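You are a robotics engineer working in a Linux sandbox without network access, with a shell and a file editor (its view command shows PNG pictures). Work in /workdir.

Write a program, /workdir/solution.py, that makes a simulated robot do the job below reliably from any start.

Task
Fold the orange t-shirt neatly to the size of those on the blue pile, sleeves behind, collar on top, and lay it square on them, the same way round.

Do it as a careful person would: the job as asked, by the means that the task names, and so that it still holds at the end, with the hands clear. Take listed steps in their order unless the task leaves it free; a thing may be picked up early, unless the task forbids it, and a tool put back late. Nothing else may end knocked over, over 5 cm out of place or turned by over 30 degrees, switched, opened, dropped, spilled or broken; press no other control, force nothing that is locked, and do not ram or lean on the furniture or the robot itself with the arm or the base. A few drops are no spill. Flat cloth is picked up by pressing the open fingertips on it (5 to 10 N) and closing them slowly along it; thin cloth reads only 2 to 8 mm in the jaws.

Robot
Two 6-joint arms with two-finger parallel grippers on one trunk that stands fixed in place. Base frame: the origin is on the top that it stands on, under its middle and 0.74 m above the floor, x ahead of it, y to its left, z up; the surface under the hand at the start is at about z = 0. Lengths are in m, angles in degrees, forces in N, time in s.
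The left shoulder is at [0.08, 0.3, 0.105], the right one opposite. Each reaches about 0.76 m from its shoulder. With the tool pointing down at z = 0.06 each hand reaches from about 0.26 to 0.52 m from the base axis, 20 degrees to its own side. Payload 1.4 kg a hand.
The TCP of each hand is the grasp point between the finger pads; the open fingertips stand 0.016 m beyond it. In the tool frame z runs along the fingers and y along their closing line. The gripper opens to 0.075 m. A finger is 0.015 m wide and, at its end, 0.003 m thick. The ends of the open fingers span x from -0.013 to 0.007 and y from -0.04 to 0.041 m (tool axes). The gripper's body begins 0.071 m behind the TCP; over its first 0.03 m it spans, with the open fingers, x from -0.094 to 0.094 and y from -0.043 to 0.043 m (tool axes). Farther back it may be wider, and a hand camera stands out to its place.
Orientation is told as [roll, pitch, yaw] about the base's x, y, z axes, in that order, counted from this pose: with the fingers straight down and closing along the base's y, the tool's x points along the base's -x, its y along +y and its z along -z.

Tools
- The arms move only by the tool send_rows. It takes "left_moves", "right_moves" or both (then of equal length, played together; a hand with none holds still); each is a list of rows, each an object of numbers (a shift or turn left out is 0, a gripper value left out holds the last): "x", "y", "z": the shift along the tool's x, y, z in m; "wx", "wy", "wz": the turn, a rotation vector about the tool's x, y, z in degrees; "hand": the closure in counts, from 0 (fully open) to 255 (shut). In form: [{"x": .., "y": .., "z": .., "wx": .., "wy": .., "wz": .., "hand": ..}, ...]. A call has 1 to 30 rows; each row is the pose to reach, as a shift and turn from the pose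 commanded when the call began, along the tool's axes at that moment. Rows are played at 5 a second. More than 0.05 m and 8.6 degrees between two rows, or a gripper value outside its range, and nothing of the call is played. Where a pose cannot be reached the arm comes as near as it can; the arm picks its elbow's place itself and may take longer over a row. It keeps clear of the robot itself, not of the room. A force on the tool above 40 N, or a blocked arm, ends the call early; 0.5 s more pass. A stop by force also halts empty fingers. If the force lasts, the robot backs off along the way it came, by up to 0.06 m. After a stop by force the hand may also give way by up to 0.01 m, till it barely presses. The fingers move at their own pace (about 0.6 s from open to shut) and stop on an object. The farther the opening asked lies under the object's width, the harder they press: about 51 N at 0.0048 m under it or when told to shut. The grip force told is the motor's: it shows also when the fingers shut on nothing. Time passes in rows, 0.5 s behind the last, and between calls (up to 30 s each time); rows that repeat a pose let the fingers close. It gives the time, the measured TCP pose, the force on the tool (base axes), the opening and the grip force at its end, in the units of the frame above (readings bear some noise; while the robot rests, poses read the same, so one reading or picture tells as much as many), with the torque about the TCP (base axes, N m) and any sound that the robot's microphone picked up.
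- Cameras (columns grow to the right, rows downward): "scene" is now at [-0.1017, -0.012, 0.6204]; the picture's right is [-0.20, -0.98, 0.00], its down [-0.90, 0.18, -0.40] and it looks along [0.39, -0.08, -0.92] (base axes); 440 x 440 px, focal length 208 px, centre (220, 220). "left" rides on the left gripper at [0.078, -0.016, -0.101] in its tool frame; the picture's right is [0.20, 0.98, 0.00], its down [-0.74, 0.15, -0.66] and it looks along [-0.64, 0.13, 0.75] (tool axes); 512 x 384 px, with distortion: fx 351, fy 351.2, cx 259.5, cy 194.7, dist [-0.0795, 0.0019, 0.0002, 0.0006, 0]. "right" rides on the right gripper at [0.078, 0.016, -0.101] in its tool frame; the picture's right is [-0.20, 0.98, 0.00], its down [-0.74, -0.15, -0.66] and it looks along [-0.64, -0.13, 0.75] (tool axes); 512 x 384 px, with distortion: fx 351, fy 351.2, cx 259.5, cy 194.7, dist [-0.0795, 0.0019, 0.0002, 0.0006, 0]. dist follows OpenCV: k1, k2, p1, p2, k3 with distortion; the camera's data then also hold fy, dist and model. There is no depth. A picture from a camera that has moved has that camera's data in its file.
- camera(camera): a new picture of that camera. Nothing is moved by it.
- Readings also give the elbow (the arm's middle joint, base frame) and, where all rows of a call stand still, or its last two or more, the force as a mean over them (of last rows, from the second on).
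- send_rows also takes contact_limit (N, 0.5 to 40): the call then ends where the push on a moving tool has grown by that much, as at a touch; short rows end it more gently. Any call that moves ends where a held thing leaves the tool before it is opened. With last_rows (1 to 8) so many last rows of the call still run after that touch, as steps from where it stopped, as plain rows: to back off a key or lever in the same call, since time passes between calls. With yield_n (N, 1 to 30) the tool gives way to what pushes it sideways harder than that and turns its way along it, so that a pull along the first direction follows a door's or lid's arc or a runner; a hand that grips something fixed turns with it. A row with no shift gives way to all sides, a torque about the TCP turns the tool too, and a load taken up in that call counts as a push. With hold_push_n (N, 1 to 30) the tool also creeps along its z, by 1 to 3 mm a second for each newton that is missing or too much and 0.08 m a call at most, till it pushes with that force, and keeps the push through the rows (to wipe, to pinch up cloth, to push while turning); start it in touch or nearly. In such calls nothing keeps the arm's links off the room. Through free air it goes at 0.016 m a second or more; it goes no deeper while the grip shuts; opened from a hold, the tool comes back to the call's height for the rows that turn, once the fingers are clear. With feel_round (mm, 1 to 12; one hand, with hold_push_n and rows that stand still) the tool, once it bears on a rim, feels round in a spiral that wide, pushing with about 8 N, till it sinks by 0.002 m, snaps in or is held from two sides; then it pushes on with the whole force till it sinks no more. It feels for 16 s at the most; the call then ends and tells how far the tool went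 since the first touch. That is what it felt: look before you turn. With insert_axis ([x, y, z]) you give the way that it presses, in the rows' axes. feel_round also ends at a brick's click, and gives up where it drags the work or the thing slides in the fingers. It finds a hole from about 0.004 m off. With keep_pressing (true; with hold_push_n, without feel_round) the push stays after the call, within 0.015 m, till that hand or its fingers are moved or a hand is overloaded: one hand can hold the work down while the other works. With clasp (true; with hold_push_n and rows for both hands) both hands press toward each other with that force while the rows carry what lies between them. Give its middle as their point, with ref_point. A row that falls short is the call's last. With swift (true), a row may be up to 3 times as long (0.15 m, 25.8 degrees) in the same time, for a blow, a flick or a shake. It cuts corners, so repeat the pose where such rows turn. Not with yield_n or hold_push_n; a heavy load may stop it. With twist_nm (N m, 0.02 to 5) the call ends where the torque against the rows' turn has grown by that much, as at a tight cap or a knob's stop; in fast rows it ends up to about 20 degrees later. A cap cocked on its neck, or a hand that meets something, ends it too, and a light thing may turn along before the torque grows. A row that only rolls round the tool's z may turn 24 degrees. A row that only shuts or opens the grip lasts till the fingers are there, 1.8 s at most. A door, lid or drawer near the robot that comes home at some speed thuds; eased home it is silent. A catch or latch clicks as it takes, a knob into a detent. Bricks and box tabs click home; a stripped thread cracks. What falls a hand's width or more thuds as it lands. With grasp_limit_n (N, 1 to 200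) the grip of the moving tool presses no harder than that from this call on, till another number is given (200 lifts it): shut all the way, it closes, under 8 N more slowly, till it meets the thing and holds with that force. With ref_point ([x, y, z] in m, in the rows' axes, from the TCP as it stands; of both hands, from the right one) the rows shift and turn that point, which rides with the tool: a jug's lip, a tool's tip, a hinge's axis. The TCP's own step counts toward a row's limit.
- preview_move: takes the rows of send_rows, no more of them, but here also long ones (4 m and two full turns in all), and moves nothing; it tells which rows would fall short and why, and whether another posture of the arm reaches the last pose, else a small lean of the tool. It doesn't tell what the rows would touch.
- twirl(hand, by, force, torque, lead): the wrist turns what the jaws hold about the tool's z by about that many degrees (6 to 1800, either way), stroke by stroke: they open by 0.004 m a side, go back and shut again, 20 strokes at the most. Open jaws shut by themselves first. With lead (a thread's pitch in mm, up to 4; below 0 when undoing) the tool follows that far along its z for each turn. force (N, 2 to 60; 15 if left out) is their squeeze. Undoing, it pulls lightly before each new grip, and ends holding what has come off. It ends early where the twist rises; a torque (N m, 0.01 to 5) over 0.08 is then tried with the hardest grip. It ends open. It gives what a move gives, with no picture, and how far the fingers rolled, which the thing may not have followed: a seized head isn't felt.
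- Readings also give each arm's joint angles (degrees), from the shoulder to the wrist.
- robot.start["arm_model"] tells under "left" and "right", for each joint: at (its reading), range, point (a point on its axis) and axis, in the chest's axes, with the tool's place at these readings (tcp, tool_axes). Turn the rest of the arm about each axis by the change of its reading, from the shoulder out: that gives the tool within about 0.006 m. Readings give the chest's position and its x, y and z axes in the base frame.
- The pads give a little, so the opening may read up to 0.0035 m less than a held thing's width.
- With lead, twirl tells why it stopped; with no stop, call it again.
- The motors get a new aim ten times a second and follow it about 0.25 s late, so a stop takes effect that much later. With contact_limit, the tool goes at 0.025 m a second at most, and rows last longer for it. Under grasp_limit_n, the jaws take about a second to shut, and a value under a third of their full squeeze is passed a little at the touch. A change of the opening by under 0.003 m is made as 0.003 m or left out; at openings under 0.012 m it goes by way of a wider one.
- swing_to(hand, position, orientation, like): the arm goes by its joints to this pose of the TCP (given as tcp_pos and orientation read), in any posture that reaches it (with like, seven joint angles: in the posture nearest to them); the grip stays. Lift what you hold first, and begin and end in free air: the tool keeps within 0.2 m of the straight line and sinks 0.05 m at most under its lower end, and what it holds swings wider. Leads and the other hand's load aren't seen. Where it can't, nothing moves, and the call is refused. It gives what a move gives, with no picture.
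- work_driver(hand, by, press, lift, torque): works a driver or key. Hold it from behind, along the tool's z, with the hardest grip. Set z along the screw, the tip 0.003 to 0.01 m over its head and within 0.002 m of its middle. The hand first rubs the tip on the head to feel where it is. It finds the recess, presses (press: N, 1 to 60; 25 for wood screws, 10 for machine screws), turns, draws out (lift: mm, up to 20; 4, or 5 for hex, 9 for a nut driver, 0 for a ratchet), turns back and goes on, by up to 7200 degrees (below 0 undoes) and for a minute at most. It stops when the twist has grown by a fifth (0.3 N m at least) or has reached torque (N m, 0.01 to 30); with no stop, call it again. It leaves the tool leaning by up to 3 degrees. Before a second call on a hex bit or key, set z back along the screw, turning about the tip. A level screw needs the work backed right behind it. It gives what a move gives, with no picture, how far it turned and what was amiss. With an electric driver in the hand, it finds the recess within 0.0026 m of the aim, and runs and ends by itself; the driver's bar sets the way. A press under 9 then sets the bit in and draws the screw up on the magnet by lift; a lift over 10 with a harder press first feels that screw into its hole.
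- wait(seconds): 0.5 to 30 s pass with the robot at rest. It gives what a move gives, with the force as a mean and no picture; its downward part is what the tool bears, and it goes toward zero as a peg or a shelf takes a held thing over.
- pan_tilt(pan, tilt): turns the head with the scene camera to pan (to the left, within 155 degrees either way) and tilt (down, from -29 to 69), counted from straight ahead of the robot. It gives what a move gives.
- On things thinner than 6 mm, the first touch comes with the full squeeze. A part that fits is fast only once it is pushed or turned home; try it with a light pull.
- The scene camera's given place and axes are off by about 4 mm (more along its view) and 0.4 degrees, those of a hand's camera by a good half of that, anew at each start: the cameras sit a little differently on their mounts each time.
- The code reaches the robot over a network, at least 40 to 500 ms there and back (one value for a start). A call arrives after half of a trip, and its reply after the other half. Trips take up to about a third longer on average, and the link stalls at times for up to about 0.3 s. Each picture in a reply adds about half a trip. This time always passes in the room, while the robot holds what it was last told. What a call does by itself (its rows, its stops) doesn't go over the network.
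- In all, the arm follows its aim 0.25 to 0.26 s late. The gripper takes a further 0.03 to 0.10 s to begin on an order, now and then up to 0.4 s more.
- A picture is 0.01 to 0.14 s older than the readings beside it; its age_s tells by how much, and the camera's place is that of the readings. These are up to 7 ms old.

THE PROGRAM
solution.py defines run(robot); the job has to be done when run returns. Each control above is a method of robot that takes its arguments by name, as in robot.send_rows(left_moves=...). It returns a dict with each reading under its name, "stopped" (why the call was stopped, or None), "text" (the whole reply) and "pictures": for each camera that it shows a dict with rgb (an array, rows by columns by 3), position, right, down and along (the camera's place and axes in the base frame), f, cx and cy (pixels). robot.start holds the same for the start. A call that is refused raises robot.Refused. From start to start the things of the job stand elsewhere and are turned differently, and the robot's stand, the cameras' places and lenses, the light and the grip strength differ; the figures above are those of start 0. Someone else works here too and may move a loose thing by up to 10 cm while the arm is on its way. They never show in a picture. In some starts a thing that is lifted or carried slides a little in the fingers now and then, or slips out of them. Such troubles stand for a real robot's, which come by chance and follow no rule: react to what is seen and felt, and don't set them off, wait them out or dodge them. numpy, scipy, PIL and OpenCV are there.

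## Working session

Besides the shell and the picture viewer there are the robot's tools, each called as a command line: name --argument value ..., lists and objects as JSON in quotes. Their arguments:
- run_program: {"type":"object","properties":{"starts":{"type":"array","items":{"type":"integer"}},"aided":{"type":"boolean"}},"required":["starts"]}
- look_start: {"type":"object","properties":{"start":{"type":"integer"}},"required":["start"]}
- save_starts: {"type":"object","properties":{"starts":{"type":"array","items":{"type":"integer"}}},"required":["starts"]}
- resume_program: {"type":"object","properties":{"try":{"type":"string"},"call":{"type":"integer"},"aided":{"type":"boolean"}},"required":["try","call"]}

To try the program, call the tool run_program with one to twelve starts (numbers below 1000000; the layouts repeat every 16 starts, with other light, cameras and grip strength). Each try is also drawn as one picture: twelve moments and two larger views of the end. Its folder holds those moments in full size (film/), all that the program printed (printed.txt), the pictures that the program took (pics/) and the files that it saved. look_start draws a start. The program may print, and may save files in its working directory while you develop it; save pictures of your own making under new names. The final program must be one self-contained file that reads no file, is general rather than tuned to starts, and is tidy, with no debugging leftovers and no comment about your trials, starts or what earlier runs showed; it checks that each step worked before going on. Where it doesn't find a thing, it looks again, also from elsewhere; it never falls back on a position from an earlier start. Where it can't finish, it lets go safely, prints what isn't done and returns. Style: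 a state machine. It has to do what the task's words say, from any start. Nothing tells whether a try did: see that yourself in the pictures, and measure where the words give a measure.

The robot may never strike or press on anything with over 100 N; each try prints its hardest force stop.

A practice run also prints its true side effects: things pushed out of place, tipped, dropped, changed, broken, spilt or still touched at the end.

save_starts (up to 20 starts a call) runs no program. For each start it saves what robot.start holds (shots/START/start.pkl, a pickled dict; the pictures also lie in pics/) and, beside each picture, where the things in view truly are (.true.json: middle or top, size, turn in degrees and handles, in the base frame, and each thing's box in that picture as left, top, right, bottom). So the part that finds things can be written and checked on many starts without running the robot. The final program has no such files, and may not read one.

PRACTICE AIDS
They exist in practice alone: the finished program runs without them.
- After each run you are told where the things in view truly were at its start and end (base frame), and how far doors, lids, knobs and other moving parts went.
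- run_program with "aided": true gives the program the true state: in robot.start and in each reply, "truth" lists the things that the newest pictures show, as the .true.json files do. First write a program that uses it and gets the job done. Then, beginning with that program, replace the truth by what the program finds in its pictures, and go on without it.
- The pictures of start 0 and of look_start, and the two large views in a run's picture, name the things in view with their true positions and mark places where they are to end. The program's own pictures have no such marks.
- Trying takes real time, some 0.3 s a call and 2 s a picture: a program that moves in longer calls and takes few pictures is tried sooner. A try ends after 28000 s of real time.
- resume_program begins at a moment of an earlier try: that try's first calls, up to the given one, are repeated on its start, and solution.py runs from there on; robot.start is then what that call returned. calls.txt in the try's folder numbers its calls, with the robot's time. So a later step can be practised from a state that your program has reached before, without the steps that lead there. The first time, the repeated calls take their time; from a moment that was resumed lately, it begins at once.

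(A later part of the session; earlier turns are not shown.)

```bash
cd /workdir; wc -l src/*.py; cat src/a_arm.py src/b_see.py
```

```text
  370 src/a_arm.py
  125 src/b_see.py
  198 src/c_things.py
  258 src/d_moves.py
  217 src/e_plan.py
  138 src/e_tow.py
  366 src/f_job.py
 1672 total
import itertools

import cv2
import numpy as np
from scipy import ndimage, optimize
from scipy.spatial.transform import Rotation

# ---------------------------------------------------------------- the arms

SIDES = ("left", "right")
SIGN = {"left": 1, "right": -1}
ARM_BASE = {"left": np.array([0.06, 0.3]), "right": np.array([0.06, -0.3])}
SHOULDER = np.array([0.02, 0.105])          # out from the first axis, and up
UPPER_ARM, FOREARM, FOREARM_BEND = 0.264, 0.2522, np.radians(13.76)
WRIST_LINK = 0.074
TIP_BEYOND_TCP = 0.016
WRIST_TO_TIP = np.array([0.044, 0.0, 0.166 + TIP_BEYOND_TCP])   # tool axes
JOINT_LOW = np.radians([-140, -60, 20, -85, -80, -114])
JOINT_HIGH = np.radians([140, 115, 168, 85, 80, 114])
TOOL_DOWN = np.diag([-1.0, 1.0, -1.0])
TOOL_AHEAD = np.array([[0.0, 0, 1], [0, 1, 0], [-1, 0, 0]])
FULL_OPENING = 0.075
ELBOW_SIDEWAYS = 0.365                      # the elbows may always go this far out
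GRIPPER_BALLS = np.array([[0, 0.035, -0.015], [0, -0.035, -0.015], [-0.078, 0.052, -0.073], [-0.078, -0.052, -0.073],
                          [-0.06, 0, -0.1], [-0.01, 0.055, -0.085], [-0.01, -0.055, -0.085], [0.087, -0.02, -0.122],
                          [-0.045, 0, -0.176]])          # of the left hand; the right one mirrors it
ARM_RADII = np.array([0.018, 0.018, 0.019, 0.019, 0.036, 0.018, 0.018, 0.016, 0.041,    # gripper
                      0.042, 0.049, 0.09, 0.08])                                        # wrist, upper arm
HULL_BALLS = np.array([[0, 0, -0.1], [-0.075, 0.035, -0.1], [-0.075, -0.035, -0.1], [0.08, 0, -0.124], -WRIST_TO_TIP])
HULL_RADII = np.array([0.05, 0.025, 0.025, 0.028, 0.048])                               # housing, camera, wrist
ARM_ROOM = 0.006                            # kept free between the arms
HEAD_POST = np.array([[0.024, 0, 0], [-0.194, 0, 0.5]])
ROW_TURN = np.radians(8.1)
STATION_GAPS = (0.05, 0.017)                # the wrist is checked this often along a path; more often where it is tight
WRIST_OFFSETS = np.radians(np.stack(np.meshgrid(
    np.arange(-50, 121, 10), np.arange(-45, 46, 15), np.arange(-45, 46, 15)), -1).reshape(-1, 3))


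class Trouble(Exception):
    """A step that cannot be carried out as planned."""


def unit(v):
    v = np.asarray(v, float)
    return v / (np.linalg.norm(v, axis=-1, keepdims=True) + 1e-12)


def heading(v):
    return np.arctan2(v[..., 1], v[..., 0])


def direction(angle):
    return np.stack([np.cos(angle), np.sin(angle)], -1)


def left_of(v):
    return np.asarray(v)[..., ::-1] * [-1, 1]


def at(xy, z):
    return np.insert(np.asarray(xy, float), 2, z, axis=-1)


def turned(axis, angle):
    return Rotation.from_rotvec(unit(axis) * np.asarray(angle, float)[..., None]).as_matrix()


def nearest_turn(angle, to):
    return to + (angle - to + np.pi) % (2 * np.pi) - np.pi


def resampled(values, given, wanted):
    return np.stack([np.interp(wanted, given, column) for column in values.T], -1)


def tool_frame(yaw, tilt):
    """Tool axes with the fingers leaning by tilt toward yaw and closing level, across yaw."""
    angles = np.stack(np.broadcast_arrays(-np.asarray(tilt, float), yaw), -1)
    return Rotation.from_euler("yz", angles).as_matrix() @ TOOL_DOWN


def solve_arm(side, tip, frame):
    """Closed-form inverse kinematics for any number of poses: joints, reachable, elbow, wrist."""
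    wrist = tip - frame @ WRIST_TO_TIP
    out = wrist[..., :2] - ARM_BASE[side]
    swing = np.arctan2(out[..., 1], out[..., 0])
    ahead = np.stack([np.cos(swing), np.sin(swing), 0 * swing], -1)
    across = np.stack([-np.sin(swing), np.cos(swing), 0 * swing], -1)
    fingers = frame[..., 2]
    splay = np.arcsin(np.clip((fingers * across).sum(-1), -1, 1))
    pitch = np.arctan2(fingers[..., 2], (fingers * ahead).sum(-1))
    r = np.linalg.norm(out, axis=-1) - WRIST_LINK * np.cos(pitch) - SHOULDER[0]
    z = wrist[..., 2] - WRIST_LINK * np.sin(pitch) - SHOULDER[1]
    cos_bend = (r * r + z * z - UPPER_ARM ** 2 - FOREARM ** 2) / (2 * UPPER_ARM * FOREARM)
    bend = np.arccos(np.clip(cos_bend, -1, 1))
    upper = np.arctan2(z, r) + np.arctan2(FOREARM * np.sin(bend), UPPER_ARM + FOREARM * np.cos(bend))
    fore = upper - bend - FOREARM_BEND
    below = ahead * np.sin(pitch)[..., None] - np.cos(pitch)[..., None] * [0, 0, 1]
    roll = np.arctan2(-(frame[..., 1] * below).sum(-1), (frame[..., 0] * below).sum(-1))
    joints = np.stack([swing, np.pi / 2 - upper, bend + FOREARM_BEND, fore - pitch, splay, roll], -1)
    elbow = at(ARM_BASE[side], SHOULDER[1]) + ahead * (SHOULDER[0] + UPPER_ARM * np.cos(upper))[..., None]
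    elbow[..., 2] += UPPER_ARM * np.sin(upper)
    reachable = ((joints > JOINT_LOW) & (joints < JOINT_HIGH)).all(-1) & (np.abs(cos_bend) < 0.96)
    return joints, reachable, elbow, wrist


def distance_to_segment(points, a, b):
    along, offset = (b - a)[..., None, :], points - a[..., None, :]
    t = np.clip((offset * along).sum(-1) / (along * along).sum(-1), 0, 1)
    return np.linalg.norm(offset - t[..., None] * along, axis=-1)


def balls_on_hand(tip, frame, centres):
    return tip[..., None, :] + np.swapaxes(frame @ centres.T, -1, -2)


def arm_balls(side, tip, frame):
    joints, _, elbow, wrist = solve_arm(side, tip, frame)
    swing, pitch = joints[..., 0], np.pi / 2 - joints[..., 1:4].sum(-1)
    link = np.stack([np.cos(swing) * np.cos(pitch), np.sin(swing) * np.cos(pitch), np.sin(pitch)], -1)
    back = np.stack([-np.cos(swing) * np.sin(pitch), -np.sin(swing) * np.sin(pitch), np.cos(pitch)], -1)
    upper_arm = elbow + 0.6 * (at(ARM_BASE[side], SHOULDER[1]) - elbow)
    gripper = balls_on_hand(tip, frame, GRIPPER_BALLS * [1, SIGN[side], 1])
    return np.concatenate([gripper, np.stack([wrist + 0.065 * back, wrist - 0.072 * link, elbow, upper_arm], -2)], -2)


def room_between(balls, others):
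    """The gap between two arms, each given by its balls."""
    gaps = np.linalg.norm(balls[..., :, None, :] - others[..., None, :, :], axis=-1)
    return (gaps - ARM_RADII[:, None] - ARM_RADII).min((-1, -2))


def room_to_body(side, balls):
    """How far the hand stays from its upper arm, from the arms' feet and columns, and from the head's post."""
    hand, elbow = balls[..., :9, :], balls[..., 11, :]
    gaps = [distance_to_segment(hand, at(ARM_BASE[side], SHOULDER[1]), elbow) - 0.052, distance_to_segment(hand, *HEAD_POST) - 0.039]
    for base, girth in ((ARM_BASE[side], 0.057), (ARM_BASE[other(side)], 0.075)):
        foot = at(base, 0.016)
        gaps += [distance_to_segment(hand, foot + [-0.011, 0.06, 0], foot + [-0.011, -0.06, 0]) - 0.064,
                 distance_to_segment(hand, foot, at(base, SHOULDER[1])) - girth]
    wrist = distance_to_segment(balls[..., 9:11, :], *HEAD_POST) - 0.039
    return (np.concatenate([np.min(gaps, 0), wrist], -1) - ARM_RADII[:11]).min(-1)


class Oblong:
    """A rectangle on the table; axis points along its length."""

    def __init__(self, centre, axis, length, width):
        self.centre, self.axis, self.length, self.width = np.asarray(centre, float), unit(axis), length, width

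    def point(self, along, across):
        return self.centre + along * self.axis + across * left_of(self.axis)

    def own(self, xy):
        return (xy - self.centre) @ np.c_[self.axis, left_of(self.axis)]

    def corners(self):
        return self.point(np.array([[0.5], [0.5], [-0.5], [-0.5]]) * self.length, np.array([[0.5], [-0.5], [-0.5], [0.5]]) * self.width)

    def moved(self, centre, axis):
        return Oblong(centre, axis, self.length, self.width)

    def distance(self, xy):
        """Distance from its border, negative inside."""
        beyond = np.abs(self.own(xy)) - [self.length / 2, self.width / 2]
        return np.linalg.norm(np.maximum(beyond, 0), axis=-1) + np.minimum(beyond.max(-1), 0)


class Table:
    """What stands round the hands: the top with its edges, the room at the sides, and the pile."""

    def __init__(self):
        self.far, self.edge, self.room = 0.5, dict.fromkeys(SIDES, 0.4), dict.fromkeys(SIDES, 0.42)
        self.pile, self.pile_top = None, 0.042

    def inside(self, xy):
        return np.minimum.reduce([self.far - xy[..., 0], self.edge["left"] - xy[..., 1], self.edge["right"] + xy[..., 1]])

    def floor(self, xy):
        return self.pile_top * (self.pile.distance(xy) < 0)

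    def drape(self, xy):
        """The height of what lies over the pile and slopes down beside it."""
        return self.pile_top * np.interp(self.pile.distance(xy), (0, 0.06), (1, 0))

    def usable(self, side, tip, frame):
        _, reachable, elbow, _ = solve_arm(side, tip, frame)
        hull = balls_on_hand(tip, frame, HULL_BALLS)
        gaps = [hull[..., 2], self.room["left"] - hull[..., 1], self.room["right"] + hull[..., 1]]
        if self.pile is not None:
            gaps.append(np.hypot(np.maximum(self.pile.distance(hull[..., :2]), 0),
                                 np.maximum(hull[..., 2] - self.pile_top, 0)) - 0.008)
        clear = (np.min(gaps, 0) - HULL_RADII).min(-1) > 0.006
        clear &= SIGN[side] * elbow[..., 1] < max(ELBOW_SIDEWAYS, self.room[side] - 0.06)
        return reachable & clear & (room_to_body(side, arm_balls(side, tip, frame)) > 0.015)


def wrist_angles(side, tip, frame):
    """Pitch in the arm's plane, splay out of it and roll, the last two kept within their ranges."""
    joints = solve_arm(side, tip, frame)[0]
    pitch = np.pi / 2 - joints[1] - joints[2] - joints[3]
    return np.r_[pitch, np.clip(joints[4:], JOINT_LOW[4:] + 1e-3, JOINT_HIGH[4:] - 1e-3)]


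def wrist_frame(side, tip, angles):
    local = Rotation.from_euler("YZX", angles.reshape(-1, 3) * [-1, 1, 1]).as_matrix() @ TOOL_AHEAD
    local = local.reshape(*angles.shape, 3)
    out = tip[..., :2] - ARM_BASE[side]
    aside = np.clip((local @ WRIST_TO_TIP)[..., 1] / np.linalg.norm(out, axis=-1), -1, 1)
    swing = np.arctan2(out[..., 1], out[..., 0]) - np.arcsin(aside)
    return Rotation.from_euler("z", swing.reshape(-1, 1)).as_matrix().reshape(local.shape) @ local


def eased_wrist(table, side, tips, wanted, others):
    """Wrist angles along a path that keep it in reach and clear, as near to the wanted ones as may be."""
    angles = wanted[1:, None] + WRIST_OFFSETS
    spots = np.broadcast_to(tips[1:, None], angles.shape)
    frames = wrist_frame(side, spots, angles)
    usable = table.usable(side, spots, frames)
    offsets, totals, trail = np.zeros((1, 3)), np.zeros(1), []
    for k, good in enumerate(usable):
        if not good.any():
            raise Trouble(f"the {side} hand cannot reach {tips[k + 1].round(3)}")
        options = WRIST_OFFSETS[good]
        cost = (options ** 2).sum(-1) * (10 if tips[k + 1, 2] < 0.03 else 1)
        if others is not None:
            room = room_between(arm_balls(side, spots[k, good], frames[k, good]), others[k + 1])
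            cost = cost + 400 * np.maximum(0, ARM_ROOM + 0.012 - room)
        best = cost.argsort()[:150]
        steps = totals[:, None] + 4 * ((offsets[:, None] - options[best]) ** 2).sum(-1)
        offsets, totals = options[best], steps.min(0) + cost[best]
        trail.append((offsets, steps.argmin(0)))
    eased, choice = wanted.copy(), totals.argmin()
    for k in range(len(trail), 0, -1):
        eased[k] += trail[k - 1][0][choice]
        choice = trail[k - 1][1][choice]
    return eased


def other(side):
    return SIDES[1 - SIDES.index(side)]


class Hands:
    """Moves the fingertips along paths in the base frame and keeps track of the commanded poses."""

    def __init__(self, robot, table):
        self.robot, self.table = robot, table
        self.reading = robot.start
        self.aim = {side: self.measured(side) for side in SIDES}
        self.opening = dict.fromkeys(SIDES, FULL_OPENING)
        self.adrift = set(SIDES)            # hands whose aims are taken from readings, so some millimetres off

    def measured(self, side):
        frame = Rotation.from_euler("xyz", self.reading[side + "_orientation"], degrees=True).as_matrix() @ TOOL_DOWN
        return np.array(self.reading[side + "_tcp_pos"]) + TIP_BEYOND_TCP * frame[:, 2], frame

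    def tip(self, side):
        return self.aim[side][0].copy()

    def lag(self, side):
        return self.aim[side][0] - self.measured(side)[0]

    def width(self, side):
        return self.reading[side + "_gripper_width"]

    def holds(self, side):
        return self.opening[side] == 0 and self.width(side) > 0.0004

    def picture(self, camera):
        return self.robot.camera(camera=camera)["pictures"][camera]

    def swing(self, side, tip, frame):
        angles = Rotation.from_matrix(frame @ TOOL_DOWN).as_euler("xyz", degrees=True)
        tcp = tip - TIP_BEYOND_TCP * frame[:, 2]
        self.reading = self.robot.swing_to(hand=side, position=tcp.tolist(), orientation=angles.tolist())
        self.aim[side] = (tip, frame)
        self.adrift.discard(side)

    def plan(self, paths, step=0.045, swift=False):
        """Rows for paths: per hand, equally many waypoints (tip, frame or None, opening or None)."""
        waypoints = {side: self._states(side, path) for side, path in paths.items()}
        for gap in STATION_GAPS:
            states = self._timed(waypoints, gap, step, swift)
            if self._room(states).min() > min(ARM_ROOM, self._room({}).min() - 0.002):
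                return {side: list(zip(*self._poses(side, state), state[:, 6])) for side, state in states.items()}
        raise Trouble("the arms would come too near each other")

    def _timed(self, states, gap, step, swift):
        """The eased states, one for each row."""
        lengths = np.max([np.linalg.norm(np.diff(state[:, :3], axis=0), axis=1) for state in states.values()], 0)
        corners = np.r_[0, np.cumsum(np.ceil(lengths / gap + 1e-6))].astype(int)
        states = {side: resampled(state, corners, np.arange(corners[-1] + 1)) for side, state in states.items()}
        self._ease(states)
        fine = np.linspace(0, corners[-1], 8 * corners[-1] + 1)
        sizes = np.max([self._row_sizes(side, resampled(state, np.arange(len(state)), fine), step, swift)
                        for side, state in states.items()], 0)
        progress = np.r_[0, np.cumsum(sizes + 1e-6)]
        marks = [np.linspace(a, b, int(b - a + 0.999) + 1 + (b - a < 1e-3))[1:]
                 for a, b in zip(progress[8 * corners[:-1]], progress[8 * corners[1:]])]
        times = np.interp(np.concatenate(marks), progress, fine)
        return {side: resampled(state, np.arange(len(state)), times) for side, state in states.items()}

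    def can_follow(self, paths):
        try:
            return bool(self.plan(paths))
        except Trouble:
            return False

    def _states(self, side, path):
        """Tip, wrist angles and opening: as they are now, then at each waypoint."""
        (tip, frame), opening = self.aim[side], self.opening[side]
        states = [np.r_[tip, wrist_angles(side, tip, frame), opening]]
        for tip, new_frame, new_opening in path:
            frame = frame if new_frame is None else new_frame
            opening = opening if new_opening is None else new_opening
            states.append(np.r_[tip, wrist_angles(side, np.asarray(tip, float), frame), opening])
        return np.array(states)

    @staticmethod
    def _poses(side, state):
        return state[:, :3], wrist_frame(side, state[:, :3], state[:, 3:6])

    def _balls(self, side, states):
        return arm_balls(side, *(self._poses(side, states[side]) if side in states else self.aim[side]))

    def _room(self, states):
        return room_between(*(self._balls(side, states) for side in SIDES))

    def _ease(self, states):
        """Turns the wrists away from what was asked where the reach or the other arm needs it."""
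        wanted = {side: state[:, 3:6].copy() for side, state in states.items()}
        for side, state in states.items():
            if not self.table.usable(side, *self._poses(side, state[1:])).all():
                state[:, 3:6] = eased_wrist(self.table, side, state[:, :3], wanted[side], None)
        for side in 2 * list(states):
            if self._room(states)[1:].min() > ARM_ROOM + 0.004:
                return
            others = np.broadcast_to(self._balls(other(side), states), (len(states[side]), len(ARM_RADII), 3))
            states[side][:, 3:6] = eased_wrist(self.table, side, states[side][:, :3], wanted[side], others)

    def _row_sizes(self, side, state, step, swift):
        tips, frames = self._poses(side, state)
        shifts = np.linalg.norm(np.diff(tips - TIP_BEYOND_TCP * frames[:, :, 2], axis=0), axis=1)
        turns = Rotation.from_matrix(np.swapaxes(frames[:-1], 1, 2) @ frames[1:]).magnitude()
        return np.maximum(shifts / step, turns / (3 * ROW_TURN if swift else ROW_TURN))

    def follow(self, paths, step=0.045, swift=False):
        self.play(self.plan(paths, step, swift), swift)

    def play(self, rows, swift=False):
        for first in range(0, len(next(iter(rows.values()))), 30):
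            call = {"swift": True} if swift else {}
            for side, part in rows.items():
                part = part[first:first + 30]
                call[side + "_moves"] = [self._row(side, *pose) for pose in part]
                self.aim[side], self.opening[side] = part[-1][:2], part[-1][2]
            self.reading = self.robot.send_rows(**call)
            astray = max(np.linalg.norm(self.lag(side)) for side in rows) > 0.05
            if self.reading["stopped"] or astray or "out of reach" in self.reading["text"]:
                self.adrift.update(rows)
                self.aim.update({side: self.measured(side) for side in rows})
                raise Trouble(f"a move ended early: {self.reading['stopped'] or 'it fell short'}")

    def _row(self, side, tip, frame, opening):
        tip0, frame0 = self.aim[side]
        shift = frame0.T @ (tip - tip0 - TIP_BEYOND_TCP * (frame - frame0)[:, 2])
        turn = Rotation.from_matrix(frame0.T @ frame).as_rotvec(degrees=True)
        values = [*shift, *turn, np.clip(255 * (1 - opening / FULL_OPENING), 0, 255)]
        return dict(zip(("x", "y", "z", "wx", "wy", "wz", "hand"), map(float, values)))
# ---------------------------------------------------------------- seeing

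CELL = 0.002                                # the top view's grid
MAP_X, MAP_Y = 0.8, 0.6                     # its far and left borders
MAP_SHAPE = (420, 600)
FINGER_HULL = np.array([[x, y, z] for z, xs, ys in ((0.0, (-0.004, 0.004), (-0.001, 0.004)),
                                                    (-0.075, (-0.02, 0.02), (-0.001, 0.026)))
                        for x in xs for y in ys])


def to_cell(xy):
    """Column and row of the top view."""
    xy = np.asarray(xy, float)
    return np.stack([MAP_Y - xy[..., 1], MAP_X - xy[..., 0]], -1) / CELL


def from_cell(cell):
    cell = np.asarray(cell, float)
    return np.stack([MAP_X - cell[..., 1] * CELL, MAP_Y - cell[..., 0] * CELL], -1)


MAP_XY = from_cell(np.stack(np.meshgrid(np.arange(MAP_SHAPE[1]), np.arange(MAP_SHAPE[0])), -1))


def project(picture, points):
    ray = points - picture["position"]
    depth = np.maximum(ray @ picture["along"], 1e-3)
    x, y = ray @ picture["right"] / depth, ray @ picture["down"] / depth
    if "dist" in picture:
        r2 = np.minimum(x * x + y * y, 2.0)
        bulge = 1 + picture["dist"][0] * r2 + picture["dist"][1] * r2 * r2
        x, y = x * bulge, y * bulge
    return np.stack([picture["cx"] + picture["f"] * x, picture["cy"] + picture.get("fy", picture["f"]) * y], -1)


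def top_view(picture, height):
    """The picture as a map of the level plane at that height."""
    pixels = project(picture, np.dstack([MAP_XY, np.full(MAP_SHAPE, height)])) - 0.5
    return cv2.remap(np.ascontiguousarray(picture["rgb"]), pixels.astype(np.float32), None, cv2.INTER_CUBIC)


def disc(radius):
    return cv2.getStructuringElement(cv2.MORPH_ELLIPSE, (2 * radius + 1, 2 * radius + 1))


def largest_patch(mask):
    count, labels, stats, _ = cv2.connectedComponentsWithStats(mask.astype(np.uint8))
    if count < 2:
        return np.zeros(mask.shape, bool)
    return labels == 1 + stats[1:, cv2.CC_STAT_AREA].argmax()


def is_orange(view):
    r, g, b = np.moveaxis(view.astype(np.float32), -1, 0)
    return (r - b > 0.42 * r) & (r - g > 0.27 * r) & (r > 35)


def is_blue(view):
    r, g, b = np.moveaxis(view.astype(np.float32), -1, 0)
    return (b - r > 0.4 * b) & (b > 50)


def orange_patch(view):
    closed = cv2.morphologyEx(is_orange(view).astype(np.uint8), cv2.MORPH_CLOSE, disc(2))
    return ndimage.binary_fill_holes(largest_patch(closed))


def blue_patch(view):
    opened = cv2.morphologyEx(is_blue(view).astype(np.uint8), cv2.MORPH_OPEN, disc(2))
    return ndimage.binary_fill_holes(largest_patch(opened))


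def finger_pixels(picture, tip, frame, opening):
    """Where the hand's own fingers cover its picture."""
    covered = np.zeros(picture["rgb"].shape[:2], np.uint8)
    for sign in (-1, 1):
        corners = FINGER_HULL * [1, sign, 1] + [0, sign * opening / 2, 0]
        outline = cv2.convexHull(project(picture, tip + corners @ frame.T).astype(np.int32))
        cv2.fillConvexPoly(covered, outline, 1)
    return cv2.dilate(covered, disc(5)) > 0


def seen_shift(picture, hidden, coloured, patch, height, spot):
    """How far from its place in the patch a hand's camera sees the outline round this spot, and how well it fits."""
    signs = np.where(coloured(picture["rgb"]), 1.0, -1.0) * ~hidden
    seen = top_view({**picture, "rgb": signs.astype(np.float32)}, height)
    seen *= np.exp(-((MAP_XY - spot) ** 2).sum(-1) / (2 * 0.04 ** 2))
    search, reach = 16, 45
    centre = tuple(np.round(to_cell(spot)).astype(float))
    window = cv2.getRectSubPix(seen, (2 * reach + 1,) * 2, centre)
    outline = cv2.getRectSubPix(np.where(patch, 1, -1).astype(np.float32), (2 * (reach + search) + 1,) * 2, centre)
    cells = np.stack(np.meshgrid(*[np.arange(-search, search + 1)] * 2), -1)
    score = cv2.matchTemplate(outline, window, cv2.TM_CCORR) - 0.35 * (cells ** 2).sum(-1)
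    return CELL * cells.reshape(-1, 2)[score.argmax()][::-1], score.max() / (np.abs(window).sum() + 1e-6)


def sample(grid, xy):
    cell = np.round(to_cell(xy)).astype(int)
    return grid[cell[..., 1].clip(0, MAP_SHAPE[0] - 1), cell[..., 0].clip(0, MAP_SHAPE[1] - 1)]


def is_dark(view):
    """Dark as the grippers are, and the floor."""
    near = (np.abs(MAP_XY - [0.27, 0]) < [0.17, 0.35]).all(-1)
    return view.max(-1) < 0.5 * np.percentile(view[near, 1], 70)


def matched(body, spots, signs, evidence, reach, turn, reluctance):
    """The body, shifted and turned so that its spots (in its own axes) agree best with a map of evidence."""
    evidence, best = cv2.GaussianBlur(evidence.astype(np.float32), (0, 0), 1.5), np.zeros(3)
    for scale, steps in ((1, 21), (0.2, 15)):
        shifts, turns = np.linspace(-1, 1, steps) * reach * scale, np.linspace(-1, 1, 9) * turn * scale
        changes = best + np.stack(np.meshgrid(shifts, shifts, turns), -1).reshape(-1, 3)
        axes = direction(heading(body.axis) + changes[:, 2:])
        places = body.centre + changes[:, None, :2] + spots[:, :1] * axes + spots[:, 1:] * left_of(axes)
        scores = (sample(evidence, places) * signs).mean(-1) - reluctance * np.linalg.norm(changes * [1, 1, 0.08], axis=1)
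        best = changes[scores.argmax()]
    return body.moved(body.centre + best[:2], direction(heading(body.axis) + best[2]))


def signed_distance(mask):
    """Distance to the mask's border in m, positive inside."""
    inside = cv2.distanceTransform(mask.astype(np.uint8), cv2.DIST_L2, 5)
    outside = cv2.distanceTransform((~mask).astype(np.uint8), cv2.DIST_L2, 5)
    return (inside - outside + np.where(mask, -0.5, 0.5)) * CELL
```

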